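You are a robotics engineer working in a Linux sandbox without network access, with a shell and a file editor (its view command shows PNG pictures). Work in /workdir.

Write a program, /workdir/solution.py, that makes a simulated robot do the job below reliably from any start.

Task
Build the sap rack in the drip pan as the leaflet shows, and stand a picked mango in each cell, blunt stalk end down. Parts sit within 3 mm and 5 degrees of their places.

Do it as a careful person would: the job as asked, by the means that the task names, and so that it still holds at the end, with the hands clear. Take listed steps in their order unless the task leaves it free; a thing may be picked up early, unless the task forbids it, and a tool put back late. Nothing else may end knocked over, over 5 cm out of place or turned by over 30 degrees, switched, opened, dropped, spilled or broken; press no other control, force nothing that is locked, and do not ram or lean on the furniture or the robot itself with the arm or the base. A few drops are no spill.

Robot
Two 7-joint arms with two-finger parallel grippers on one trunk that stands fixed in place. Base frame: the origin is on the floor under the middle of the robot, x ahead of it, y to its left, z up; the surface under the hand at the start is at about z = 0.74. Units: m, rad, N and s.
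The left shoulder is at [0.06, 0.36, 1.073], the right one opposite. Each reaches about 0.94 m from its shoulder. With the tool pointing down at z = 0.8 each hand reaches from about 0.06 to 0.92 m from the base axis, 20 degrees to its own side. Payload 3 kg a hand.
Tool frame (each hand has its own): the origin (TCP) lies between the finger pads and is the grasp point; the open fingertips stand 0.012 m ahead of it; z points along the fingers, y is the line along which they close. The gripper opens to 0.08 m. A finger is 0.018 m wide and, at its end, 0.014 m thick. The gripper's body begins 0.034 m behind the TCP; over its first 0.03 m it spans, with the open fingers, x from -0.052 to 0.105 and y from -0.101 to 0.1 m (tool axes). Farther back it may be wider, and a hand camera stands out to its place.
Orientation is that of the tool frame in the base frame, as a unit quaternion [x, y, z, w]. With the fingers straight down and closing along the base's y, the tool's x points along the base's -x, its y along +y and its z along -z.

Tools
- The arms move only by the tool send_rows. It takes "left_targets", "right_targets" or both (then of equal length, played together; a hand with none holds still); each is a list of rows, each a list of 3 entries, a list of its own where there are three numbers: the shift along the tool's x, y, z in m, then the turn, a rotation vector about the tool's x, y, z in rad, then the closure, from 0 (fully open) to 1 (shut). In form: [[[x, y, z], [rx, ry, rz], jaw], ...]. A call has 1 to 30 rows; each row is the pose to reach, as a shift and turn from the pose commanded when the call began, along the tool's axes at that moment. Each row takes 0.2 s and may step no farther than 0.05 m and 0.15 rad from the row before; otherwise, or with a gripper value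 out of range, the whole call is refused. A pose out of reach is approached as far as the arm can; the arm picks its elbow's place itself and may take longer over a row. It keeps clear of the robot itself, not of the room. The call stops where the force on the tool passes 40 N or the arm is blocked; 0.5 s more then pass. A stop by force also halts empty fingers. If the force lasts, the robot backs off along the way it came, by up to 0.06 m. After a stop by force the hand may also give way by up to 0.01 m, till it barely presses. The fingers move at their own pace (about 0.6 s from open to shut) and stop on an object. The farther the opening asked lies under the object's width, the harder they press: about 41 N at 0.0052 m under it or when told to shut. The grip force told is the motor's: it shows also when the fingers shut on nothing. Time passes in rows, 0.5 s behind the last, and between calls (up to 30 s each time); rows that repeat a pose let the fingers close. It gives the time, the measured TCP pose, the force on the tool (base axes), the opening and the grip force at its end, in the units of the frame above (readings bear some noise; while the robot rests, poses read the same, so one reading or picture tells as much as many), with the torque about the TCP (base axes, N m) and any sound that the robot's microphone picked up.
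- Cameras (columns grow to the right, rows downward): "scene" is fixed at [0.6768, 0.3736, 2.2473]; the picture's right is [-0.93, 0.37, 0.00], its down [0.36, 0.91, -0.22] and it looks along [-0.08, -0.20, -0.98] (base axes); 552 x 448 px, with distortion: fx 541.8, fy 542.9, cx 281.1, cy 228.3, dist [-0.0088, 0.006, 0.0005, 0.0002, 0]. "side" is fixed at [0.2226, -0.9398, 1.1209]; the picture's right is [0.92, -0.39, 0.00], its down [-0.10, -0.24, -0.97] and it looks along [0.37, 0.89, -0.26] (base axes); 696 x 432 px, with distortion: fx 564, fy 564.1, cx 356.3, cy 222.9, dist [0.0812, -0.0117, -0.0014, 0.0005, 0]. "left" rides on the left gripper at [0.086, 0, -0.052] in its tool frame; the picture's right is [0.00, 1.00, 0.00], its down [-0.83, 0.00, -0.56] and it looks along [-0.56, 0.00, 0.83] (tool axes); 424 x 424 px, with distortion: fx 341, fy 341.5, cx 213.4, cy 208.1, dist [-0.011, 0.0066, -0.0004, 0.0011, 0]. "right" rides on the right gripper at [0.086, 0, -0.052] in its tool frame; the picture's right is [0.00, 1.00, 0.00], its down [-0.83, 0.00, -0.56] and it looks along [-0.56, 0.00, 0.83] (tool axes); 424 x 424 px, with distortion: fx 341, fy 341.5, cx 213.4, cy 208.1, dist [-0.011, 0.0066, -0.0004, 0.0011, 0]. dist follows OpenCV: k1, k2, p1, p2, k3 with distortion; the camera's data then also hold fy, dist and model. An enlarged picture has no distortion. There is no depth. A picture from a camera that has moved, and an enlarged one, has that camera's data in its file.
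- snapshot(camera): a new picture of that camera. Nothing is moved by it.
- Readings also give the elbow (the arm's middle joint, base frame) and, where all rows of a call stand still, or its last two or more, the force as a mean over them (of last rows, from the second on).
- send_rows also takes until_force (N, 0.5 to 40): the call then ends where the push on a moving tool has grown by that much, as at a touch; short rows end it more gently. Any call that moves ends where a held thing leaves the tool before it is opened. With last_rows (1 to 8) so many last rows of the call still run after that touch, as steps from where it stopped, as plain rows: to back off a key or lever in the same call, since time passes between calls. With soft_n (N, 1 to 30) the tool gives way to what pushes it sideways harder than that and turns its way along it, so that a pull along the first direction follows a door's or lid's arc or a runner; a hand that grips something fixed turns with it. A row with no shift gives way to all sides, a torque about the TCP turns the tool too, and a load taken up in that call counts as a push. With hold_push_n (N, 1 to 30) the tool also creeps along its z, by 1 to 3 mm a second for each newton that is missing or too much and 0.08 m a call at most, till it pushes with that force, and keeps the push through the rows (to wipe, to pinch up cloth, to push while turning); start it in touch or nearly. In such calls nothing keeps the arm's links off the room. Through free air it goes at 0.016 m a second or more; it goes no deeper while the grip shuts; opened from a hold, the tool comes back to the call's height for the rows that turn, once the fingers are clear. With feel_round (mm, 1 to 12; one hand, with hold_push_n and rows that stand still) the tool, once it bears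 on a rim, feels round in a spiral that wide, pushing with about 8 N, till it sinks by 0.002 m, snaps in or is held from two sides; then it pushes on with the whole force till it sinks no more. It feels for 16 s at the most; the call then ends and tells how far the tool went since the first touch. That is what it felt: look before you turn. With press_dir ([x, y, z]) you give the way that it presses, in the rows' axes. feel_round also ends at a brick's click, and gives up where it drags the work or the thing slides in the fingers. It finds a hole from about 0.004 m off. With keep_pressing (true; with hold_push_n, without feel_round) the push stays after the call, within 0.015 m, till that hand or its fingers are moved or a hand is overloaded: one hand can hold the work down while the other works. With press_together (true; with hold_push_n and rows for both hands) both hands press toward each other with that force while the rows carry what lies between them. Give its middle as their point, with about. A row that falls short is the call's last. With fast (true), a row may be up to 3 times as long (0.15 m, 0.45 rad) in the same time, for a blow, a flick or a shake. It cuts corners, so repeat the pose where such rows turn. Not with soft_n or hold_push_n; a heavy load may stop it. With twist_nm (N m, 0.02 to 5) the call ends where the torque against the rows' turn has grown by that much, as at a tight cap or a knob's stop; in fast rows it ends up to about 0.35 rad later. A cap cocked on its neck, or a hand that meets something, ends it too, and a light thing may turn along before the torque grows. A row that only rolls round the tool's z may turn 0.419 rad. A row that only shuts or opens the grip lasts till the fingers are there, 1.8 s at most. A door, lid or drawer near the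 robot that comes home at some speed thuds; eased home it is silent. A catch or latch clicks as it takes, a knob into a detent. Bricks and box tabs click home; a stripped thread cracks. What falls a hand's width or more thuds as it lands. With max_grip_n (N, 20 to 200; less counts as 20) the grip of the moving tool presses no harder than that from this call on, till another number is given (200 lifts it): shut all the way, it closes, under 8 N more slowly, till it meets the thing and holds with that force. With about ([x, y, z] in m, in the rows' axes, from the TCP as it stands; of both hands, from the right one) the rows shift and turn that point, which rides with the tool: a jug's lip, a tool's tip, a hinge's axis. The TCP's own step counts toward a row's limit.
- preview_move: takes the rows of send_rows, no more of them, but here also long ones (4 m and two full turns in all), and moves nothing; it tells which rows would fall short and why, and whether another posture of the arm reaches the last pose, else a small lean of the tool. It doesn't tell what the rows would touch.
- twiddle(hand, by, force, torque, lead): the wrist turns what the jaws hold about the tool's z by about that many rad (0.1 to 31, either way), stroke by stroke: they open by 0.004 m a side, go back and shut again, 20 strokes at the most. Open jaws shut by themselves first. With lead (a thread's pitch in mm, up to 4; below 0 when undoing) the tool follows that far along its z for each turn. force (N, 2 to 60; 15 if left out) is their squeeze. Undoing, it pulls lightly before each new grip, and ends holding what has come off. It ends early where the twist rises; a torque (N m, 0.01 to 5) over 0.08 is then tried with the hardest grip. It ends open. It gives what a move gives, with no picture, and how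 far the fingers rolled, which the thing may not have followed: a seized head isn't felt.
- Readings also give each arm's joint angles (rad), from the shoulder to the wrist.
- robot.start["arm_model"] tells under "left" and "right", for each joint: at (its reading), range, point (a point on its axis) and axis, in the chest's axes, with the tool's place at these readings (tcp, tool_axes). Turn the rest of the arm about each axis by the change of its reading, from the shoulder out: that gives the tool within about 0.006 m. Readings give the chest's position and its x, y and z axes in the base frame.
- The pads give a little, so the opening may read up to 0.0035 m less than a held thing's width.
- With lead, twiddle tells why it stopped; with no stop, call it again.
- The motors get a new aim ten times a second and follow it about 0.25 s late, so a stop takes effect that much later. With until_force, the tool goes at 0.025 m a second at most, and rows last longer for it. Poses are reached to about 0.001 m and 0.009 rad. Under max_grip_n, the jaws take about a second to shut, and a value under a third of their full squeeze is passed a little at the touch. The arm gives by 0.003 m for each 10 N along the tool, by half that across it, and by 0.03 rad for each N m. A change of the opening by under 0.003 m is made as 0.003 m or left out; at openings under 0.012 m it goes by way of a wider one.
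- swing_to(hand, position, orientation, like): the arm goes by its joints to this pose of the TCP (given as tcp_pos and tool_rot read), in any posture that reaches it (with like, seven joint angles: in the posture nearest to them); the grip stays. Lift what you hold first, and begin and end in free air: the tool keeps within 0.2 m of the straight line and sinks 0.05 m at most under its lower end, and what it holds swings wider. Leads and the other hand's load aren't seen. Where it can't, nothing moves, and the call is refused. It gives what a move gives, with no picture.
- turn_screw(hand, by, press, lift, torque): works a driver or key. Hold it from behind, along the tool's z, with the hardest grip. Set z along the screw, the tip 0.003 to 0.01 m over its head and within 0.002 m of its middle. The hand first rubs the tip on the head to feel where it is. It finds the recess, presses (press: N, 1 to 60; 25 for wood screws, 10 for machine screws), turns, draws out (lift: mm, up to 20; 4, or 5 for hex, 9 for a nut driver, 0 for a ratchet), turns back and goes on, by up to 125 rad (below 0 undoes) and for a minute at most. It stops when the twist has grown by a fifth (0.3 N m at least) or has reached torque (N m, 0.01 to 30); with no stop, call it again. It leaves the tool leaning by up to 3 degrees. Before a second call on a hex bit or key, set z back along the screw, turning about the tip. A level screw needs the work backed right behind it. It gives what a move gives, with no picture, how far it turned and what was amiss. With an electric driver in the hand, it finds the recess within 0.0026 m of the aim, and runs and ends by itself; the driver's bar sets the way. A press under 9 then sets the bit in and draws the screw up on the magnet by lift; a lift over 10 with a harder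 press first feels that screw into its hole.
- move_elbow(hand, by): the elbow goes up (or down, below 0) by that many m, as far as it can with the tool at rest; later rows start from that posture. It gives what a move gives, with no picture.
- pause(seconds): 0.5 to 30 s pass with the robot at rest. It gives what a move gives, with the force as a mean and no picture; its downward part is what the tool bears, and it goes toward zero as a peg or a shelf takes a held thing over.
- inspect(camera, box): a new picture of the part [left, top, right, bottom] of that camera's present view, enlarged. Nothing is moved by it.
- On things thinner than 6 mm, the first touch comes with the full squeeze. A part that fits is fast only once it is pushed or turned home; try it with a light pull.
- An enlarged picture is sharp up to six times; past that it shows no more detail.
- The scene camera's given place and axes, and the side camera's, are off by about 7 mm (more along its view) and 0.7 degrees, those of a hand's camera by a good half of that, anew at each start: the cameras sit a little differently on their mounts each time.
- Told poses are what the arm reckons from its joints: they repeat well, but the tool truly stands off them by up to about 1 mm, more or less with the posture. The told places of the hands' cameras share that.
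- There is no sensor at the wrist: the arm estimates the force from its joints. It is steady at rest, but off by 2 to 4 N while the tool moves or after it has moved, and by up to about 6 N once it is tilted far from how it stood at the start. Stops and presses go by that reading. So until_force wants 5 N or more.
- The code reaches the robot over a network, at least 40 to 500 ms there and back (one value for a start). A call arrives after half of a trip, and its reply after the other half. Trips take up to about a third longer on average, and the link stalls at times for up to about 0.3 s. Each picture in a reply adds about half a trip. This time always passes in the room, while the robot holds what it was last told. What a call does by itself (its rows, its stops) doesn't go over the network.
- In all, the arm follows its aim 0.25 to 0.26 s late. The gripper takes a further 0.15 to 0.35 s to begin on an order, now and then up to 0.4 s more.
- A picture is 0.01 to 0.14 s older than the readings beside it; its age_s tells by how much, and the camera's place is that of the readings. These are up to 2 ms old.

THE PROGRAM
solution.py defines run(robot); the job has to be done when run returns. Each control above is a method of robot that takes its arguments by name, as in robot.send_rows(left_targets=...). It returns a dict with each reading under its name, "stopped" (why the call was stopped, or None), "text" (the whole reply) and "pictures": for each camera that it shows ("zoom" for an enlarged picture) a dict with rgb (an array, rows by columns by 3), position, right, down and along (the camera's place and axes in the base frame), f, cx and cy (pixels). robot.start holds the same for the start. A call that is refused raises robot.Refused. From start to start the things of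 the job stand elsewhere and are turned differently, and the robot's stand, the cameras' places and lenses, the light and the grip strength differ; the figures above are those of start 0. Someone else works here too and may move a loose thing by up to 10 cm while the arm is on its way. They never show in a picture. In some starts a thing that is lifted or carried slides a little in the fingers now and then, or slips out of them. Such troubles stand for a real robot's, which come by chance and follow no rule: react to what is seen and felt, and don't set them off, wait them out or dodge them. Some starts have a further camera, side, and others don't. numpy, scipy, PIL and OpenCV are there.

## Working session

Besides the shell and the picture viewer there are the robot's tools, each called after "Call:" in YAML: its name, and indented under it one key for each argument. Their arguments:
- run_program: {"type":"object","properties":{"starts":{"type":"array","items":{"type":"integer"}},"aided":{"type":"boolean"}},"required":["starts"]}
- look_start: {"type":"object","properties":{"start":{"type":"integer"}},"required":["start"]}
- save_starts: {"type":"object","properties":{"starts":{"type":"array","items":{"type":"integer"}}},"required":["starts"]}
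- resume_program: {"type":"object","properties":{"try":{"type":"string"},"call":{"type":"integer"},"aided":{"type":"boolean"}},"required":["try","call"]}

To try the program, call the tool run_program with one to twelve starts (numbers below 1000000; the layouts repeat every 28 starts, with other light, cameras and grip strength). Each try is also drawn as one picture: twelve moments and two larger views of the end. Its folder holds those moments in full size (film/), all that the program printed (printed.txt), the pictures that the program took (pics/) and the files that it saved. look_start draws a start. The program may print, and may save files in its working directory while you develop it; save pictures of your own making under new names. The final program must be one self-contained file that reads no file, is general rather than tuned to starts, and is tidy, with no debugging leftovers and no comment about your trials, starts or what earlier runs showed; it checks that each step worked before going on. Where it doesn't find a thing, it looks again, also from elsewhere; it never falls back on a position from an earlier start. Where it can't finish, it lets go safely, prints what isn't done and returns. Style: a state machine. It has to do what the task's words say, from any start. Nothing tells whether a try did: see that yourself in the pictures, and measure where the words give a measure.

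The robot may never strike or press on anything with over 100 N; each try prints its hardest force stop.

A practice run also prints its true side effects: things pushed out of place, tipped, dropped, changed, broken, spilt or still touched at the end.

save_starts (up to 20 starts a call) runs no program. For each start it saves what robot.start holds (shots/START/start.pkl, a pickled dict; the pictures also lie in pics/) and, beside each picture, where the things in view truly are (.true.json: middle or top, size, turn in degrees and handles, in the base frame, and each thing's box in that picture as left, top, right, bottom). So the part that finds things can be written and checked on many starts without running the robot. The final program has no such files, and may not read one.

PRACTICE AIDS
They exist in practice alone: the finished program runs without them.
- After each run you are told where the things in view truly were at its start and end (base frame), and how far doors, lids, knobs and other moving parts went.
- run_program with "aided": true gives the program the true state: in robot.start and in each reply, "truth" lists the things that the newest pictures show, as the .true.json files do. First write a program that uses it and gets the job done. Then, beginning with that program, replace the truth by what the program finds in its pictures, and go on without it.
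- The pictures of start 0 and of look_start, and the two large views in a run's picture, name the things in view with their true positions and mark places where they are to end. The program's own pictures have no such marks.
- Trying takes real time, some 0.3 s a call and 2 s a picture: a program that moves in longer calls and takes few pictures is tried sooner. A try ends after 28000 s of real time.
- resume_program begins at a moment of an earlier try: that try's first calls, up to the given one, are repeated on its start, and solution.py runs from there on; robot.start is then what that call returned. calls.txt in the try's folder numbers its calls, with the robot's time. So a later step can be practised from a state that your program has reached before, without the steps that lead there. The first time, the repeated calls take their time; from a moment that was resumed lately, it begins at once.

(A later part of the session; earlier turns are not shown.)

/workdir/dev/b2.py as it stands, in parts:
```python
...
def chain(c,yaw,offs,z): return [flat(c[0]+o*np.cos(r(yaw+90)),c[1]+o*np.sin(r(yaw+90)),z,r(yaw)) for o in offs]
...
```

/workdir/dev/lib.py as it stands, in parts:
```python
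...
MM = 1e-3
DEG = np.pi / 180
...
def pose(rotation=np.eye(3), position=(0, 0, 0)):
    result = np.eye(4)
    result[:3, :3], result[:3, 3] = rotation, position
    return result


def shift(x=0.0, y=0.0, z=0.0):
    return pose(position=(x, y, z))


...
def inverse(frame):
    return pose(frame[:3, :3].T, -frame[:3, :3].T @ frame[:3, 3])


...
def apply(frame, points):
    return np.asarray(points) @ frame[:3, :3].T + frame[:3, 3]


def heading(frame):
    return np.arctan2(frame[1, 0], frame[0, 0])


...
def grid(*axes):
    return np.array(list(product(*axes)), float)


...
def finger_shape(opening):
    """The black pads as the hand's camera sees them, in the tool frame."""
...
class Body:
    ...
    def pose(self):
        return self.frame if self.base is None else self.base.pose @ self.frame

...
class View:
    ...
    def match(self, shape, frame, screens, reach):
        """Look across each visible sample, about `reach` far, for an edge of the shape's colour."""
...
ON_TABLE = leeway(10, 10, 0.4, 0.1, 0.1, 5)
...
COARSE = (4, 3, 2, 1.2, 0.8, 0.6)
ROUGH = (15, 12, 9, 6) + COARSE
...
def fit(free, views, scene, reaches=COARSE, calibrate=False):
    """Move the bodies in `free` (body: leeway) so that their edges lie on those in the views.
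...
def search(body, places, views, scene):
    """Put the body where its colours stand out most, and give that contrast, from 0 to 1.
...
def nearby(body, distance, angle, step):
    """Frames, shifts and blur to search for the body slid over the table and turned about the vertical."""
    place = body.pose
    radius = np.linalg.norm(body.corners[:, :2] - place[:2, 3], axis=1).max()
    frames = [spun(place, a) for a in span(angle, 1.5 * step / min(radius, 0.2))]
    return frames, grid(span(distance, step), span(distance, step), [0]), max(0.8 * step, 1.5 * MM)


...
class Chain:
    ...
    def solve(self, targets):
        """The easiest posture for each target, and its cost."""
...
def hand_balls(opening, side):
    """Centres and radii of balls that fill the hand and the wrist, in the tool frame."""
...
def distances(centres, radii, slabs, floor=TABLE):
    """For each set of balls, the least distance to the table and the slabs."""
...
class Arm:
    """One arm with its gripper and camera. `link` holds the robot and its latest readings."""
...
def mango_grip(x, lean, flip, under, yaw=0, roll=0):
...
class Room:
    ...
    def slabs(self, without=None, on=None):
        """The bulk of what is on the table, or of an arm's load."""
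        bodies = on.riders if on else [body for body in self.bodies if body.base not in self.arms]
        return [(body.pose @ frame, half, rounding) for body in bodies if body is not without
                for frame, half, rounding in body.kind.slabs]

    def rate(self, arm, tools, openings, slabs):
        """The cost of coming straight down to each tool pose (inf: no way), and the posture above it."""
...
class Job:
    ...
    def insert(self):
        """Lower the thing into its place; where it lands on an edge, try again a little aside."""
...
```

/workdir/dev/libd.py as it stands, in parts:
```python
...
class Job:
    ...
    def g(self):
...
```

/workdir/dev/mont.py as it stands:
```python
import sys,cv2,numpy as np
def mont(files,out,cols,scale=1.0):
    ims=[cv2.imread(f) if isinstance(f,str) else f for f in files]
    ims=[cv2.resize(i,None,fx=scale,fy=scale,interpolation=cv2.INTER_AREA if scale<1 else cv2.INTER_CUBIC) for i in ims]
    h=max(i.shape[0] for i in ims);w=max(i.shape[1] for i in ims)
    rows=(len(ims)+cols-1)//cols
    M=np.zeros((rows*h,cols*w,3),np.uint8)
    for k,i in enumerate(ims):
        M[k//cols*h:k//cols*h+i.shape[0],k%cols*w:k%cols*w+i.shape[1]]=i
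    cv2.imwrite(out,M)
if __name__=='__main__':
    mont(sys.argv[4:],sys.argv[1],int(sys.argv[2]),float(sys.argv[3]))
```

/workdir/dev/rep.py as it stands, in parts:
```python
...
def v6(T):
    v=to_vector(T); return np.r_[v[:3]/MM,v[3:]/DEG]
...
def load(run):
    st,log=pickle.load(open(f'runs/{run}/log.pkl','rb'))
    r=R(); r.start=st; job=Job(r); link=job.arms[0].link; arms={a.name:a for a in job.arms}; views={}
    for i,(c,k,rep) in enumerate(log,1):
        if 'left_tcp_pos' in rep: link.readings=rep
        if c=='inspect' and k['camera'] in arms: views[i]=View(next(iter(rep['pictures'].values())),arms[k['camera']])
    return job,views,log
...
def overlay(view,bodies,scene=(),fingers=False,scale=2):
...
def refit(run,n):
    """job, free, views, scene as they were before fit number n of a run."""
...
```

Call:
run_program:
  starts: [6,8,30,44,31,39]
  aided: true

```text
start 6: the program ran to its end; ended at 1600 s after 831 calls; force stops 0; side effects: none; picture: runs/027_start6/film.png
truly, at the start (base frame, m): drip pan middle [0.63, 0.054, 0.753], turned 157.0 degrees; end plate middle [0.663, -0.258, 0.795], turned 1.0 degrees; end plate middle [0.664, -0.3, 0.795], turned 1.0 degrees; cell divider middle [0.659, -0.132, 0.766], turned 1.0 degrees; cell divider middle [0.66, -0.174, 0.766], turned 1.0 degrees; cell divider middle [0.662, -0.216, 0.766], turned 1.0 degrees; bearer rod middle [0.724, 0.407, 0.761], turned -72.0 degrees; side rail middle [0.804, 0.433, 0.766], turned -72.0 degrees; bearer rod middle [0.764, 0.42, 0.761], turned -72.0 degrees; side rail middle [0.844, 0.447, 0.766], turned -72.0 degrees; picked mango middle [0.808, -0.169, 0.763], turned -8.0 degrees; picked mango middle [0.853, -0.261, 0.763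], turned 4.0 degrees; picked mango middle [0.811, -0.378, 0.763], turned -24.0 degrees; picked mango middle [0.885, 0.062, 0.763], turned -94.0 degrees; plate stand middle [0.662, -0.216, 0.75], turned -89.0 degrees; leaflet middle [1.031, -0.005, 0.873], turned -90.0 degrees
truly, at the end (base frame, m): drip pan middle [0.63, 0.054, 0.753], turned 157.0 degrees; end plate middle [0.757, -0.001, 0.792], turned 67.0 degrees; end plate middle [0.503, 0.108, 0.792], turned 67.0 degrees; cell divider middle [0.566, 0.081, 0.821], turned 67.0 degrees; cell divider middle [0.693, 0.027, 0.821], turned 66.0 degrees; cell divider middle [0.63, 0.053, 0.821], turned 67.0 degrees; bearer rod middle [0.638, 0.069, 0.784], turned -23.0 degrees; side rail middle [0.643, 0.085, 0.821], turned -23.0 degrees; bearer rod middle [0.623, 0.037, 0.784], turned -23.0 degrees; side rail middle [0.616, 0.022, 0.821], turned -23.0 degrees; picked mango middle [0.729, 0.011, 0.838], turned 157.0 degrees; picked mango middle [0.533, 0.095, 0.84], turned -112.0 degrees; picked mango middle [0.665, 0.038, 0.838], turned 153.0 degrees; picked mango middle [0.885, 0.062, 0.763], turned -94.0 degrees
choose: there is no way to bring the next mango to the rack
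choose: there is no way to bring the next mango to the rack
choose: there is no way to bring the next mango to the rack
choose: there is no way to bring the next mango to the rack
choose: there is no way to bring the next mango to the rack
choose: there is no way to bring the next mango to the rack
choose: there is no way to bring the next mango to the rack
choose: there is no way to bring the next mango to the rack
choose: there is no way to bring the next mango to the rack
choose: there is no way to bring the next mango to the rack
choose: there is no way to bring the next mango to the rack
choose: there is no way to bring the next mango to the rack
choose: there is no way to bring the next mango to the rack
Not seen in place: mango.

start 8: the program ran to its end; ended at 907 s after 643 calls; force stops 0; side effects: none; picture: runs/027_start8/film.png
truly, at the start (base frame, m): drip pan middle [0.66, 0.108, 0.753], turned -82.0 degrees; end plate middle [0.542, -0.276, 0.795], turned -32.0 degrees; end plate middle [0.52, -0.311, 0.795], turned -32.0 degrees; cell divider middle [0.609, -0.169, 0.766], turned -32.0 degrees; cell divider middle [0.587, -0.204, 0.766], turned -32.0 degrees; cell divider middle [0.565, -0.24, 0.766], turned -32.0 degrees; bearer rod middle [0.629, 0.499, 0.761], turned -108.0 degrees; side rail middle [0.709, 0.473, 0.766], turned -108.0 degrees; bearer rod middle [0.669, 0.486, 0.761], turned -108.0 degrees; side rail middle [0.749, 0.46, 0.766], turned -108.0 degrees; picked mango middle [0.795, -0.14, 0.763], turned 6.0 degrees; picked mango middle [0.766, -0.218, 0.763], turned 0.0 degrees; picked mango middle [0.854, -0.326, 0.763], turned -32.0 degrees; picked mango middle [0.83, 0.033, 0.763], turned -109.0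 degrees; plate stand middle [0.565, -0.24, 0.75], turned -122.0 degrees; rail rest middle [0.689, 0.479, 0.751], turned -108.0 degrees
truly, at the end (base frame, m): drip pan middle [0.66, 0.108, 0.753], turned -82.0 degrees; end plate middle [0.641, 0.245, 0.792], turned 8.0 degrees; end plate middle [0.678, -0.029, 0.792], turned 8.0 degrees; cell divider middle [0.651, 0.176, 0.822], turned 8.0 degrees; cell divider middle [0.66, 0.108, 0.821], turned -172.0 degrees; cell divider middle [0.669, 0.039, 0.821], turned -172.0 degrees; bearer rod middle [0.677, 0.111, 0.784], turned -82.0 degrees; side rail middle [0.694, 0.112, 0.821], turned -82.0 degrees; bearer rod middle [0.642, 0.105, 0.784], turned -82.0 degrees; side rail middle [0.625, 0.103, 0.821], turned -82.0 degrees; picked mango middle [0.678, 0.004, 0.842], turned -169.0 degrees; picked mango middle [0.646, 0.205, 0.838], turned 97.0 degrees; picked mango middle [0.667, 0.073, 0.839], turned -34.0 degrees; picked mango middle [0.657, 0.141, 0.84], turned -5.0 degrees
The rack is built and the mangoes stand in it.

start 30: the program ran to its end; ended at 987 s after 634 calls; force stops 0; side effects: none; picture: runs/027_start30/film.png
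truly, at the start (base frame, m): drip pan middle [0.496, 0.099, 0.753], turned -13.0 degrees; end plate middle [0.457, -0.175, 0.795], turned -5.0 degrees; end plate middle [0.453, -0.217, 0.795], turned -5.0 degrees; cell divider middle [0.469, -0.05, 0.766], turned -5.0 degrees; cell divider middle [0.465, -0.091, 0.766], turned -5.0 degrees; cell divider middle [0.461, -0.133, 0.766], turned -5.0 degrees; bearer rod middle [0.596, 0.447, 0.761], turned -105.0 degrees; side rail middle [0.678, 0.425, 0.766], turned -105.0 degrees; bearer rod middle [0.637, 0.436, 0.761], turned -105.0 degrees; side rail middle [0.718, 0.414, 0.766], turned -105.0 degrees; picked mango middle [0.622, -0.168, 0.763], turned -9.0 degrees; picked mango middle [0.785, -0.269, 0.763], turned 12.0 degrees; picked mango middle [0.558, -0.325, 0.763], turned 10.0 degrees; picked mango middle [0.74, 0.088, 0.763], turned -86.0 degrees; rail rest middle [0.658, 0.43, 0.751], turned -105.0 degrees; plate stand middle [0.461, -0.133, 0.75], turned -95.0 degrees
truly, at the end (base frame, m): drip pan middle [0.496, 0.099, 0.753], turned -13.0 degrees; end plate middle [0.361, 0.132, 0.792], turned 76.0 degrees; end plate middle [0.63, 0.067, 0.792], turned 76.0 degrees; cell divider middle [0.563, 0.083, 0.821], turned 76.0 degrees; cell divider middle [0.496, 0.099, 0.822], turned 76.0 degrees; cell divider middle [0.429, 0.115, 0.822], turned 76.0 degrees; bearer rod middle [0.5, 0.116, 0.784], turned -14.0 degrees; side rail middle [0.504, 0.133, 0.821], turned -14.0 degrees; bearer rod middle [0.492, 0.082, 0.784], turned -14.0 degrees; side rail middle [0.488, 0.066, 0.821], turned -14.0 degrees; picked mango middle [0.456, 0.11, 0.839], turned 1.0 degrees; picked mango middle [0.39, 0.128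, 0.839], turned -12.0 degrees; picked mango middle [0.599, 0.076, 0.84], turned 124.0 degrees; picked mango middle [0.523, 0.094, 0.839], turned -3.0 degrees
calibrate: the right camera could not be calibrated
The rack is built and the mangoes stand in it.

start 44: the program ran to its end; ended at 824 s after 588 calls; force stops 0; side effects: none; picture: runs/027_start44/film.png
truly, at the start (base frame, m): drip pan middle [0.545, 0.026, 0.753], turned -81.0 degrees; end plate middle [0.558, -0.349, 0.795], turned -7.0 degrees; end plate middle [0.553, -0.391, 0.795], turned -7.0 degrees; cell divider middle [0.574, -0.224, 0.766], turned -7.0 degrees; cell divider middle [0.569, -0.266, 0.766], turned -7.0 degrees; cell divider middle [0.563, -0.307, 0.766], turned -7.0 degrees; bearer rod middle [0.641, 0.365, 0.761], turned -97.0 degrees; side rail middle [0.725, 0.355, 0.766], turned -97.0 degrees; bearer rod middle [0.683, 0.36, 0.761], turned -97.0 degrees; side rail middle [0.767, 0.351, 0.766], turned -97.0 degrees; picked mango middle [0.731, -0.149, 0.763], turned -15.0 degrees; picked mango middle [0.724, -0.274, 0.763], turned -8.0 degrees; picked mango middle [0.806, -0.386, 0.763], turned -31.0 degrees; picked mango middle [0.727, -0.004, 0.763], turned -92.0 degrees; plate stand middle [0.563, -0.307, 0.75], turned -97.0 degrees; rail rest middle [0.704, 0.358, 0.751], turned -97.0 degrees
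truly, at the end (base frame, m): drip pan middle [0.545, 0.026, 0.753], turned -81.0 degrees; end plate middle [0.568, -0.11, 0.792], turned 9.0 degrees; end plate middle [0.523, 0.162, 0.792], turned 9.0 degrees; cell divider middle [0.535, 0.094, 0.822], turned 9.0 degrees; cell divider middle [0.557, -0.041, 0.821], turned 9.0 degrees; cell divider middle [0.546, 0.026, 0.821], turned 9.0 degrees; bearer rod middle [0.563, 0.029, 0.784], turned -81.0 degrees; side rail middle [0.58, 0.032, 0.821], turned -81.0 degrees; bearer rod middle [0.528, 0.022, 0.784], turned -81.0 degrees; side rail middle [0.512, 0.021, 0.821], turned -81.0 degrees; picked mango middle [0.568, -0.079, 0.841], turned 146.0 degrees; picked mango middle [0.54, 0.067, 0.839], turned -67.0 degrees; picked mango middle [0.553, -0.003, 0.839], turned -69.0 degrees; picked mango middle [0.53, 0.128, 0.84], turned -8.0 degrees
The rack is built and the mangoes stand in it.

start 31: the program ran to its end; ended at 1007 s after 620 calls; force stops 0; side effects: none; picture: runs/027_start31/film.png
truly, at the start (base frame, m): drip pan middle [0.449, 0.108, 0.753], turned 149.0 degrees; end plate middle [0.392, -0.26, 0.795], turned -36.0 degrees; end plate middle [0.367, -0.293, 0.795], turned -36.0 degrees; cell divider middle [0.466, -0.158, 0.766], turned -36.0 degrees; cell divider middle [0.441, -0.192, 0.766], turned -36.0 degrees; cell divider middle [0.417, -0.226, 0.766], turned -36.0 degrees; bearer rod middle [0.493, 0.442, 0.761], turned -103.0 degrees; side rail middle [0.576, 0.423, 0.766], turned -103.0 degrees; bearer rod middle [0.534, 0.433, 0.761], turned -103.0 degrees; side rail middle [0.617, 0.414, 0.766], turned -103.0 degrees; picked mango middle [0.712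, -0.093, 0.763], turned 20.0 degrees; picked mango middle [0.599, -0.199, 0.763], turned 4.0 degrees; picked mango middle [0.643, -0.36, 0.763], turned 39.0 degrees; picked mango middle [0.713, 0.109, 0.763], turned -99.0 degrees; rail rest middle [0.555, 0.428, 0.751], turned -103.0 degrees; plate stand middle [0.417, -0.226, 0.75], turned -126.0 degrees
truly, at the end (base frame, m): drip pan middle [0.449, 0.108, 0.753], turned 149.0 degrees; end plate middle [0.33, 0.178, 0.792], turned -121.0 degrees; end plate middle [0.567, 0.036, 0.792], turned 59.0 degrees; cell divider middle [0.39, 0.143, 0.821], turned -121.0 degrees; cell divider middle [0.508, 0.072, 0.821], turned -121.0 degrees; cell divider middle [0.449, 0.108, 0.821], turned -121.0 degrees; bearer rod middle [0.458, 0.122, 0.784], turned -31.0 degrees; side rail middle [0.467, 0.137, 0.821], turned -31.0 degrees; bearer rod middle [0.439, 0.092, 0.784], turned -31.0 degrees; side rail middle [0.431, 0.078, 0.821], turned -31.0 degrees; picked mango middle [0.542, 0.057, 0.841], turned -132.0 degrees; picked mango middle [0.42, 0.128, 0.839], turned -36.0 degrees; picked mango middle [0.356, 0.165, 0.839], turned -19.0 degrees; picked mango middle [0.481, 0.091, 0.84], turned 6.0 degrees
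grasp: a thing has slipped out of the fingers
The rack is built and the mangoes stand in it.

start 39: the program ran to its end; ended at 1000 s after 588 calls; force stops 0; side effects: none; picture: runs/027_start39/film.png
truly, at the start (base frame, m): drip pan middle [0.467, 0.12, 0.753], turned 162.0 degrees; end plate middle [0.479, -0.209, 0.795], turned 4.0 degrees; end plate middle [0.482, -0.251, 0.795], turned 4.0 degrees; cell divider middle [0.471, -0.083, 0.766], turned 4.0 degrees; cell divider middle [0.473, -0.125, 0.766], turned 4.0 degrees; cell divider middle [0.476, -0.167, 0.766], turned 4.0 degrees; bearer rod middle [0.542, 0.478, 0.761], turned -112.0 degrees; side rail middle [0.621, 0.446, 0.766], turned -112.0 degrees; bearer rod middle [0.581, 0.462, 0.761], turned -112.0 degrees; side rail middle [0.659, 0.43, 0.766], turned -112.0 degrees; picked mango middle [0.643, -0.076, 0.763], turned 3.0 degrees; picked mango middle [0.713, -0.182, 0.763], turned 26.0 degrees; picked mango middle [0.584, -0.357, 0.763], turned -13.0 degrees; picked mango middle [0.732, 0.159, 0.763], turned -108.0 degrees; plate stand middle [0.476, -0.167, 0.75], turned -86.0 degrees; rail rest middle [0.601, 0.454, 0.751], turned -112.0 degrees
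truly, at the end (base frame, m): drip pan middle [0.467, 0.12, 0.753], turned 162.0 degrees; end plate middle [0.598, 0.079, 0.792], turned 72.0 degrees; end plate middle [0.335, 0.162, 0.792], turned -108.0 degrees; cell divider middle [0.533, 0.099, 0.821], turned 72.0 degrees; cell divider middle [0.467, 0.12, 0.821], turned 72.0 degrees; cell divider middle [0.401, 0.141, 0.822], turned 72.0 degrees; bearer rod middle [0.472, 0.137, 0.784], turned -18.0 degrees; side rail middle [0.478, 0.153, 0.821], turned -17.0 degrees; bearer rod middle [0.461, 0.103, 0.784], turned -17.0 degrees; side rail middle [0.457, 0.087, 0.821], turned -18.0 degrees; picked mango middle [0.431, 0.134, 0.839], turned 1.0 degrees; picked mango middle [0.566, 0.094, 0.841], turned -65.0 degrees; picked mango middle [0.504, 0.117, 0.838], turned -106.0 degrees; picked mango middle [0.373, 0.148, 0.838], turned 142.0 degrees
The rack is built and the mangoes stand in it.
```

```bash
cd /workdir; python3 dev/rp.py 027 | cut -c1-900; grep -A16 "== take_stock" runs/027_start6/debug.txt | grep -v fit | head -3; grep -E "^\[[0-9]+\]    (mango|leaflet)" runs/027_start6/debug.txt | head -12; sed -n '/== calibrate/,/== take_stock/p' runs/027_start30/debug.txt | cut -c1-150 | grep -E "fit|SETB|mount" | head -30
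```

```text
027_start6 manNl(33,-13,un,az119) pla0r pla1r rod0l rod1l rai0l rai1l div0r div1r div2r man0r(10,-19,un,az180) L6 man1r(10,-19,un,az180) L3 man3r(20,-19,up,az90) {f186 man 0.87 4,-0,-2,1,-0,-2} L4 !![523] there is no way to bring the next mango to the rack!! !![548] there is no way to bring the next mango to the rack!! !![574] there is no way to bring the next mango to the rack!! !![600] there is no way to bring the next mango to the rack!! !![624] there is no way to bring the next mango to the rack!! !![650] there is no way to bring the next mango to the rack!! !![676] there is no way to bring the next mango to the rack!! !![700] there is no way to bring the next mango to the rack!! !![726] there is no way to bring the next mango to the rack!! !![752] there is no way to bring the next mango to the rack!! !![776] there is no way to bring the next mango to the rack!! !![802] there is no w

027_start8 manNl(-2,0,un,az132) {f73 man 0.67 1,1,-3,-4,-1,3} manNl(-2,-1,un,az132) pla0r pla1l rod0l rod1l ~ins rai0l rai1l div0r div1r div2l man3r(20,-19,up,az180) {f175 man 0.66 3,0,-1,0,2,1} L1 man2l(48,-15,un,az-45) {f191 man 0.87 1,0,-2,-4,1,0} {f195 man 0.59 0,-0,3,-1,5,0} L3 man1r(48,-15,un,az-45) {f203 man 0.81 3,0,-3,-3,0,-0} L3 man0r(10,-15,un,az-75) {f217 man 0.70 3,0,-2,-0,-1,5} {f219 man 0.72 0,-0,-1,0,2,5} L5 T:t90 h121,t90 h122,t88 h120,t88 h121

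027_start30 !![26] the right camera could not be calibrated!! manNl(-20,-16,up,az156) {f89 man 0.84 0,0,-4,-1,0,-0} pla0r {f98 pla 0.17 1,0,1,-0,-1,0} pla1r ~ins rod0l rod1l rai0l rai1l div0l div1l div2r ~ins man3r(38,-15,un,az-45) ref[475] {f190 man 0.82 1,-1,-3,2,1,1} L4 man2l(26,-15,un,az-45) L2 man1l(26,-15,un,az-45) L2 man0r(26,-15,un,az-135) L2 T:t83 h127,t84 h127,t92 h120,t84 h127

027_start31 pla0r pla1r rod0l ~ins rod1l rai0l <[217] lost send_rows [575. 424. 801.] > !![217] a thing has slipped out of the fingers!! rai0l rai1l div0r ref[345] ref[346] ref[347] div1l div2r man3r(48,-15,un,az-45) {f196 man 0.68 2,0,-4,1,1,-0} L2 man2l(26,-15,un,az-45) {f210 man 0.81 2,0,-3,-1,3,1} L1 man1l(48,-15,un,az-45) {f224 man 0.87 2,0,-4,-2,1,3} L1 man0r(10,-15,un,az-90) {f238 man 0.75 3,0,-2,2,2,4} L4 T:t91 h122,t88 h121,t84 h126,t89 h119

027_start39 pla0r pla1r rod0l rod1l rai0l rai1l div0l div1r div2r ref[377] ref[378] ref[378] man3l(5,-19,up,az180) ~gra {f152 man 0.80 3,1,-3,2,0,0} L3 man2l(26,-15,un,az-45) L2 man1r(26,-15,un,az-135) {f176 man 0.79 7,1,-2,-0,1,6} man1r(27,-22,un,az-165) L13 man0r(10,-15,un,az-105) L7 T:t86 h123,t83 h126,t79 h127,t92 h124

027_start44 pla0r pla1r rod0l rod1l rai0l rai1l div0r div1r div2r {f148 div 0.06 0,-0,-7,-0,-1,0} {f149 div 0.98 -0,-0,-5,-0,0,-0} div2r man3l(48,-15,un,az-45) {f162 man 0.90 2,0,-3,-3,1,2} L3 man2r(38,-15,un,az-45) {f174 man 0.86 1,0,-3,1,1,-0} L2 man1r(26,-15,un,az-45) {f186 man 0.85 1,0,-3,1,2,0} L2 man0r(10,-15,un,az-75) L5 T:t94 h124,t84 h126,t85 h125,t88 h121

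[33] == take_stock cpu 15s real 52s
[34] left at [781.3 421.5 990.7] F [ 0.5 -1.9  1. ] w 0.08 g 0.0
--
[40]    leaflet None [938.03  -5.82 740.07] -89.6 up 1.0
[40]    mango None [ 810.4  -377.27  763.31] -24.4 up 1.0
[40]    mango None [ 808.51 -168.03  763.35] -8.6 up 1.0
[40]    mango None [ 852.34 -260.81  763.36] 3.3 up 1.0
[40]    mango None [884.21  65.51 763.71] -85.7 up 1.0
[548]    leaflet None [937.2   -1.38 740.08] -89.6 up 1.0
[548]    mango 1 [664.94  39.46 837.46] 150.9 up -0.0
[548]    mango 0 [728.33  12.25 836.9 ] 154.6 up -0.0
[548]    mango 3 [533.46  96.88 839.7 ] -111.2 up -0.0
[548]    mango None [882.37  65.57 763.52] -90.3 up 1.0
[574]    leaflet None [938.64  -9.85 740.09] -89.5 up 1.0
[574]    mango 1 [665.16  39.   837.03] 155.7 up -0.0
[26] fit21 plate stand share 0.53 moved [ 1.56 -0.83  0.46  0.08 -0.04 -0.03] at [ 462.84 -128.45  741.61] -5.7
[26] mount right [-2.39 -0.57  6.79  0.28  0.82  0.32]
[26] fit22 plate stand share 0.41 moved [ 0.26 -1.64  0.25  0.13 -0.04 -0.01] at [ 462.94 -130.11  741.86] -5.7
[26] fit22 drip pan share 0.52 moved [-0.26  0.72  0.27  0.03 -0.02 -0.43] at [492.17  96.83 740.65] 166.2
[26] mount right [-2.67 -0.14  7.58  0.15  0.67  0.27]
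[26] SETBACK the right camera could not be calibrated
[36] mount left [ 1.31  3.53 -7.93 -0.21  0.3   0.21]
[44] mount right [-3.05  0.26  7.31  0.17  0.52 -0.08]
[50] fit43 plate stand share 0.89 moved [ 1.38 -0.07 -0.04 -0.08 -0.01 -1.72] at [ 460.71 -133.56  740.47] -5.5
[50] mount right [-3.85  0.71  9.66 -0.05  0.31 -0.  ]
[50] fit44 plate stand share 0.86 moved [ 0.01  0.    0.09  0.01 -0.01 -0.02] at [ 460.72 -133.56  740.57] -5.6
[50] fit44 drip pan share 0.44 moved [-1.69 -1.27 -0.51 -0.07 -0.09 -0.01] at [493.9   99.72 739.57] 166.5
[50] mount right [-3.84  0.62  9.53 -0.09  0.34  0.  ]
[57] fit45 rail rest share 0.84 moved [-0.22 -0.13 -0.3   0.09  0.    0.21] at [657.01 430.36 739.38] -105.1
[57] mount left [ 0.75  3.44 -8.02 -0.26  0.55  0.12]
[57] fit46 rail rest share 0.84 moved [ 0.08  0.11  0.04  0.04 -0.03 -0.3 ] at [657.1  430.26 739.42] -105.4
[57] fit46 drip pan share 0.83 moved [-0.1  -0.37  0.52 -0.02  0.09  0.01] at [494.08 100.06 740.09] 166.5
[57] mount left [ 1.13  3.17 -7.77 -0.4   0.45  0.33]
```

```bash
cd /workdir; for s in 8 30 31 39; do echo "# $s"; grep -B2 -A3 "stopped:" runs/027_start$s/debug.txt | grep -v "left the tool" | cut -c1-150; done | head -50; python3 dev/rp.py 024_start6 | cut -c1-100; grep -m1 "plan " runs/024_start6/debug.txt; sed -n '/plan left mango seat None/,/plan right end/p' runs/027_start6/debug.txt | cut -c1-170 | head -14; cat dev/feas.py
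```

```text
# 8
[248] fit114 drip pan share 0.78 moved [-0.21 -0.04  0.31 -0.02  0.02 -0.07] at [659.96 108.28 740.72] 97.9
[248] fit115 bearer rod share 0.76 moved [ 0.51  0.   -0.16 -0.   -0.02 -0.02] at [642.97 105.62 854.63] -82.5
[252] stopped: stopped in row 27 (left hand): the force on the tool changed by as much as was asked; the commanded pose now l
[252] left at [643.2 106.  787.1] F [-1.8 -0.6  1.4] w 0.0064 g 43.9
[252] == release cpu 40s real 210s
[253] left at [643.2 106.  787. ] F [-1.8 -0.7  1.2] w 0.0164 g 0.1
# 30
[175] right at [363.3 138.3 845.1] F [ 0.3 -2.3 -1.2] w 0.0046 g 28.0
[176] right at [362.  133.  842.4] F [-0.9 -2.3  0.2] w 0.0046 g 29.7
[177] stopped: stopped in row 6 (right hand): the force on the tool changed by as much as was asked; the commanded pose now l
[177] right at [361.8 132.6 829.2] F [-0.7 -1.9  0.6] w 0.0046 g 29.6
[177] == release cpu 60s real 200s
[178] right at [361.8 132.7 829.3] F [-1.1 -1.6  0.6] w 0.0146 g 0.1
--
[445] fit181 drip pan share 0.83 moved [ 0.2  -0.48  0.11 -0.19  0.01  0.13] at [495.34  99.2  740.17] 166.4
[445] fit182 cell divider share 0.90 moved [-0.18  0.04  0.6   0.12 -0.25  0.03] at [427.97 115.2  848.57] 76.3
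[449] stopped: stopped in row 17 (right hand): the force on the tool changed by as much as was asked; the commanded pose now 
[449] right at [429.5 114.9 830.5] F [-0.4 -2.1  0.4] w 0.0046 g 28.4
[449] == release cpu 87s real 377s
[450] right at [428.5 114.9 830.6] F [ 1.  -2.7 -1.4] w 0.0146 g 0.1
# 31
[154] fit87 drip pan share 0.83 moved [-0.34  0.32  0.31 -0.01 -0.05 -0.05] at [448.96 107.72 740.32] 149.1
[154] fit88 bearer rod share 0.83 moved [ 0.6   0.02  1.19 -0.    0.23 -0.03] at [457.92 121.21 855.7 ] -30.9
[158] stopped: stopped in row 27 (left hand): the force on the tool changed by as much as was asked; the commanded pose now l
[158] left at [457.6 122.7 785.4] F [0.7 1.2 0.9] w 0.0067 g 40.9
[158] == release cpu 36s real 160s
[159] left at [457.6 122.7 785.4] F [1.  1.5 1.3] w 0.0166 g 0.1
# 39
[403] fit150 mango share 0.93 moved [-0.08  0.    0.13 -0.02  0.1  -0.  ] at [732.74 159.51 764.08] -108.2
[403] == grasp cpu 68s real 349s
[407] stopped: stopped in row 8 (left hand): the force on the tool changed by as much as was asked; the commanded pose now li
[407] left at [739.2 177.5 765. ] F [ 3.1 -0.3 -3.3] w 0.064 g 0.1
[411] left at [739.3 177.  762.6] F [ 0.2  0.8 -0.8] w 0.0486 g 14.9
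[412] left at [738.5 177.2 785.9] F [ 3.3 -1.3 -2.6] w 0.0486 g 15.0
024_start6 manNl(28,-13,un,az119) {f37 man 0.08 -0,0,0,0,1,4} {f38 man 0.31 1,1,-1,-0,0,3} pla0r {f4

[31] plan left mango seat None cost 10.8 lean 28 x -13 camx 0.7 az 119 [ 1.01  0.71  0.07  1.52 -0.63  1.47 -0.85]
[40] plan left mango seat None cost 8.6 lean 33 x -13 camx 0.7 az 119 [ 1.01  0.62  0.08  1.68 -0.73  1.33 -0.67]
[40] == approach cpu 25s real 81s
[41] left at [ 570.2    5.2 1037.8] F [ 1.5 -1.4  1.1] w 0.074 g 0.0
[44] fit63 mango share 0.99 moved [ 1.75  0.05 -0.62  0.02 -0.43 -8.96] at [884.4   63.71 763.28] -94.7
[44] fit64 mango share 0.99 moved [-0.07 -0.03 -0.21  0.01 -0.26  0.04] at [884.38  63.76 763.06] -94.7
[45] left at [878.4  77.4 893. ] F [ 2.1 -2.6  1.2] w 0.074 g 0.1
[45] == choose cpu 25s real 85s
[45] plan right end plate seat 0 cost 0.5 lean 0 x 0 camx -1.0 az 0 [ 0.45  0.95  0.05  0.9  -0.04  1.3  -0.67]
# offline planning feasibility from truth
from lib import *
import pickle,json,sys,time
np.set_printoptions(precision=2,suppress=True,linewidth=200)
class R: pass
def world(s):
    r=R(); r.start=pickle.load(open(f'shots/{s}/start.pkl','rb')); job=Job(r)
    th={}
    for cam in('scene','side','left','right'):
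        try:
            for t in json.load(open(f'shots/{s}/pics/000_{cam}.true.json'))['things']: th[(t['name'],tuple(t['centre']))]=t
        except FileNotFoundError: pass
    T=list(th.values()); g=lambda n:[t for t in T if t['name']==n]
    t=g('drip pan')[0]; B=job.room.bodies
    B.append(Body(PAN,level(*t['centre'][:2],TABLE,t['yaw']*DEG)))
    for kind,n,first in((STAND,'plate stand','end plate'),(REST,'rail rest','bearer rod')):
        p=g(first)[0]; yaw=p['yaw']*DEG
        if g(n): t=g(n)[0]
        else:
            ps=g(first)+g('cell divider' if kind is STAND else 'side rail'); t=dict(centre=np.mean([q['centre'] for q in ps],0))
        F=level(*t['centre'][:2],TABLE,yaw)
        if apply(inverse(F),p['centre'])[1]>0: F=F@HALF_TURN
        b=Body(kind,F); b.riders=[Body(k,f,b) for k,f in STORES[kind]]; B+= [b]+b.riders
    for t in g('picked mango'): B.append(Body(MANGO,lying_mango(*t['centre'][:2],t['yaw']*DEG,False)))
    return job,r
if __name__=='__main__':
  for s in map(int,sys.argv[1:]):
    job,r=world(s); out=[]; t0=time.time()
    far=max(b.pose[0,3] for b in job.room.bodies if abs(b.pose[1,3])<0.2)
    job.room.bodies.append(Body(LEAFLET,level(max(far+0.053,0.82),0.03,TABLE,-np.pi/2)))
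    job.doubtful=[b for k in LEAFLET_ORDER for b in job.room.loose(k)]
    for _ in range(20):
        try: st=job.choose()
        except Setback as e: out.append(str(e)); break
        if st is not State.APPROACH: break
        p=job.plan; tool=p.goal.pose@p.grip.frame
        out.append(f"{p.body.kind.name.split()[-1][:3]}{str(p.goal.seat)[0]}{p.arm.name[0]}:{p.cost:.0f}")
        p.body.rebase(p.goal.base); p.body.frame=p.goal.frame; p.body.seat=p.goal.seat
    print(s,f'{time.time()-t0:.0f}s',' '.join(out),flush=True)
```

```bash
cd /workdir; cat > dev/m16.py <<'EOF'
import sys; sys.path.insert(0,'/workdir/dev')
from rep import *
import lib,time
job,free,views,B=refit('027_start6',64)
room=job.room; m=list(free)[0]; print(m.pose[:3,3],heading(m.pose)/DEG)
ways=list(product((-28,-16,0,14),(-38,-20,0,20,38,55),(0,np.pi),(0,np.pi),(0,-12,12,-24,24,-33,33),(0,-10,10,-18,18,-26,26)))
G=[mango_grip(*w) for w in ways]; slabs=room.slabs(without=m)
for arm in job.arms:
    t=time.time(); c,p=room.rate(arm,[m.pose@g.frame for g in G],[g.width+g.play for g in G],slabs); print(arm.name,np.isfinite(c).sum(),time.time()-t)
    for i in np.argsort(c+[g.cost for g in G])[:14]:
        if np.isfinite(c[i]):
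            tool=m.pose@G[i].frame; q=arm.chain.solve(tool[None])[0][0]; hb=hand_balls(G[i].width+G[i].play,arm.side)
            print(np.round(ways[i]),f'{c[i]:.1f} +{G[i].cost:.1f} w{G[i].width/MM:.0f} elbow {q[3]:.2f} q1 {q[1]:.2f}', f'room {distances(apply(tool,hb[:,:3]),hb[:,3],slabs)/MM:.1f}', f'table {distances(apply(tool,hb[:,:3]),hb[:,3],[])/MM:.1f}')
EOF
python3 dev/m16.py
```

```text
[0.88 0.06 0.76] -94.73401942708777
right 0 0.14847278594970703
left 8 0.6021111011505127
[-28.  38.   3.   0.  33.   0.] 3.4 +4.1 w61 elbow 0.76 q1 1.41 room 5.4 table 5.4
[-16.  38.   3.   0.  24.  10.] 3.6 +4.7 w62 elbow 0.77 q1 1.42 room 4.3 table 4.3
[-28.  38.   3.   0.  24.  10.] 3.7 +4.7 w54 elbow 0.81 q1 1.39 room 3.2 table 3.2
[-28.  38.   3.   0.  33.  10.] 3.3 +5.8 w61 elbow 0.90 q1 1.36 room 2.8 table 3.2
[ 0. 38.  3.  0. 33. 10.] 4.3 +5.8 w76 elbow 0.79 q1 1.41 room 3.0 table 6.2
[-16.  38.   3.   0.  33.  10.] 6.5 +5.8 w68 elbow 0.85 q1 1.38 room 0.8 table 4.5
[-16.  38.   3.   0.  12.  18.] 8.0 +4.5 w54 elbow 0.74 q1 1.43 room 0.8 table 0.8
[ 0 20  0  0 33 18] 6.7 +7.1 w73 elbow 0.71 q1 1.42 room 1.7 table 1.7
```

```bash
cd /workdir; sed -n '1,/== calibrate/p' runs/027_start30/debug.txt | grep -E "mount|stand" | cut -c1-150 | head; grep -h -A1 -E "fit[0-9]+ (plate stand|rail rest)" runs/02[467]*/debug.txt | grep -B1 mount | grep -E -o "(stand|rest) share [0-9.]+" | awk '{print $3}' | sort | head -12 | tr '\n' ' '; cat > dev/m17.py <<'EOF'
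import sys; sys.path.insert(0,'/workdir/dev')
from rep import *
job,free,views,B=refit('027_start30',21); store=list(free)[0]; arm=views[0].arm; f0,m0=store.frame,arm.mount
def show(t,s): print(t,f'{s:.2f}',store.pose[:3,3]/MM,v6(inverse(Arm.MOUNT)@arm.mount))
show('start',0)
for k in range(4):
    if k: search(store, nearby(store, 8 * MM, 2 * DEG, 2 * MM), views, B)
    show('round',fit({store:ON_TABLE},views,B,calibrate=True)[store])
store.frame,arm.mount=f0,m0
show('rough',fit({store:ON_TABLE},views,B,(9,6)+COARSE,calibrate=True)[store])
for dz in (-4,4):
    store.frame,arm.mount=f0,m0@shift(z=dz*MM)
    search(store, nearby(store, 8 * MM, 2 * DEG, 2 * MM), views, B); show(dz,fit({store:ON_TABLE},views,B,calibrate=True)[store])
store.frame,arm.mount=f0,m0; fit({store:ON_TABLE},views,B,calibrate=True)
cv2.imwrite('/tmp/a.png',np.hstack([overlay(v,[store],B,True,1) for v in views]))
EOF
python3 dev/m17.py
```

```text
[10] mount left [ 1.45  3.6  -7.95 -0.17  0.23  0.23]
[20] mount right [ 1.34 -2.08  1.1   0.07  0.01 -0.03]
0.53 0.61 0.72 0.75 0.75 0.75 0.76 0.78 0.78 0.78 0.78 0.79 start 0.00 [ 461.36 -127.47  741.16] [ 1.34 -2.08  1.1   0.07  0.01 -0.03]
round 0.53 [ 462.84 -128.45  741.61] [-2.39 -0.57  6.79  0.28  0.82  0.32]
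round 0.52 [ 463.61 -129.23  741.7 ] [-0.41 -0.05  7.69  0.21  0.44  0.43]
round 0.56 [ 463.32 -130.26  741.68] [-0.43 -0.03  7.97  0.03  0.31  0.28]
round 0.58 [ 461.91 -131.86  741.39] [-1.9   0.56  8.74 -0.05  0.26  0.18]
rough 0.60 [ 460.64 -132.71  741.01] [-3.41  0.51  9.07 -0.07  0.31  0.05]
-4 0.46 [ 463.06 -128.09  741.29] [-1.65 -0.72  5.66  0.27  0.72  0.48]
4 0.53 [ 464.29 -128.65  741.19] [ 1.37 -0.57  8.    0.2   0.29  0.06]
```

View /tmp/a.png

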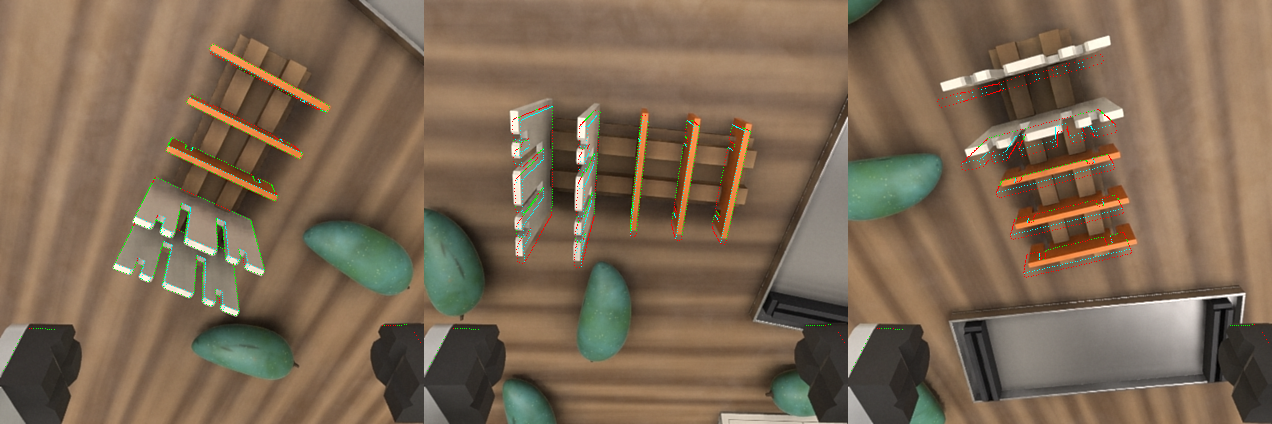

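```bash
cd /workdir; cat > dev/m18.py <<'EOF'
import sys; sys.path.insert(0,'/workdir/dev')
from rep import *
import glob,time
def fshare(views):
    ms=[v.match(finger_shape(v.opening)[0],v.tool,[],0.3*MM) for v in views]
    return sum(m.confirmed.sum() for m in ms if m)/(72*len(views))
E=[]
for run in sorted(d.split('/')[1] for d in glob.glob('runs/02[467]*/fits.pkl')):
    F=pickle.load(open(f'runs/{run}/fits.pkl','rb')); final=F[max(F)]['arms']; out=[]
    for n in (1,2):
        job,free,views,B=refit(run,n); arm=views[0].arm; true=final[arm.name][0]
        arm.mount=Arm.MOUNT; fit({},views,[],ROUGH,calibrate=True); e0=v6(inverse(true)@arm.mount)[:3]; s0=fshare(views)
        R=[]
        for st in grid((-3,3),(-3,3),(-7,0,7)):
            arm.mount=Arm.MOUNT@shift(*st*MM); fit({},views[::3],[],(9,6)+COARSE,calibrate=True); R.append((fshare(views),arm.mount))
        s,m=max(R,key=lambda r:r[0]); e=v6(inverse(true)@m)[:3]; E.append((np.linalg.norm(e0),np.linalg.norm(e),s0,s,np.linalg.norm(v6(inverse(Arm.MOUNT)@true)[:3])))
        if max(E[-1][:2])>2.6: print(run,arm.name,v6(inverse(Arm.MOUNT)@true)[:3],e0,round(s0,2),e,round(s,2))
print(np.percentile(E,[0,50,90,100],axis=0))
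EOF
time python3 dev/m18.py
```

```text
024_start18 right [-1.94 -4.82  5.58] [-0.12  5.38 -7.31] 0.22 [-1.18  1.02  2.02] 0.46
026_start8 right [-4.02  3.15 -5.77] [-0.03 -2.33  3.75] 0.24 [-0.23  0.41 -0.28] 0.95
027_start30 right [-3.84  0.62  9.53] [ 5.23 -2.69 -8.41] 0.47 [ 2.28 -1.02 -3.05] 0.48
[[ 0.08  0.05  0.22  0.46  1.59]
 [ 0.46  0.53  0.97  0.97  4.44]
 [ 1.43  1.34  1.    1.    8.61]
 [10.26  3.94  1.    1.   10.3 ]]
real	0m29.126s
user	0m27.493s
sys	0m1.475s
```

```bash
cd /workdir; cat > dev/m19.py <<'EOF'
import sys; sys.path.insert(0,'/workdir/dev')
from rep import *
ims=[]
for run in ('024_start18','027_start30'):
    F=pickle.load(open(f'runs/{run}/fits.pkl','rb')); final=F[max(F)]['arms']
    job,free,views,B=refit(run,2); arm=views[0].arm; arm.mount=final[arm.name][0]
    ims.append(overlay(views[0],[],[],True,2)[560:])
cv2.imwrite('/tmp/a.png',np.vstack(ims))
EOF
python3 dev/m19.py
```

```text
(no output)
```

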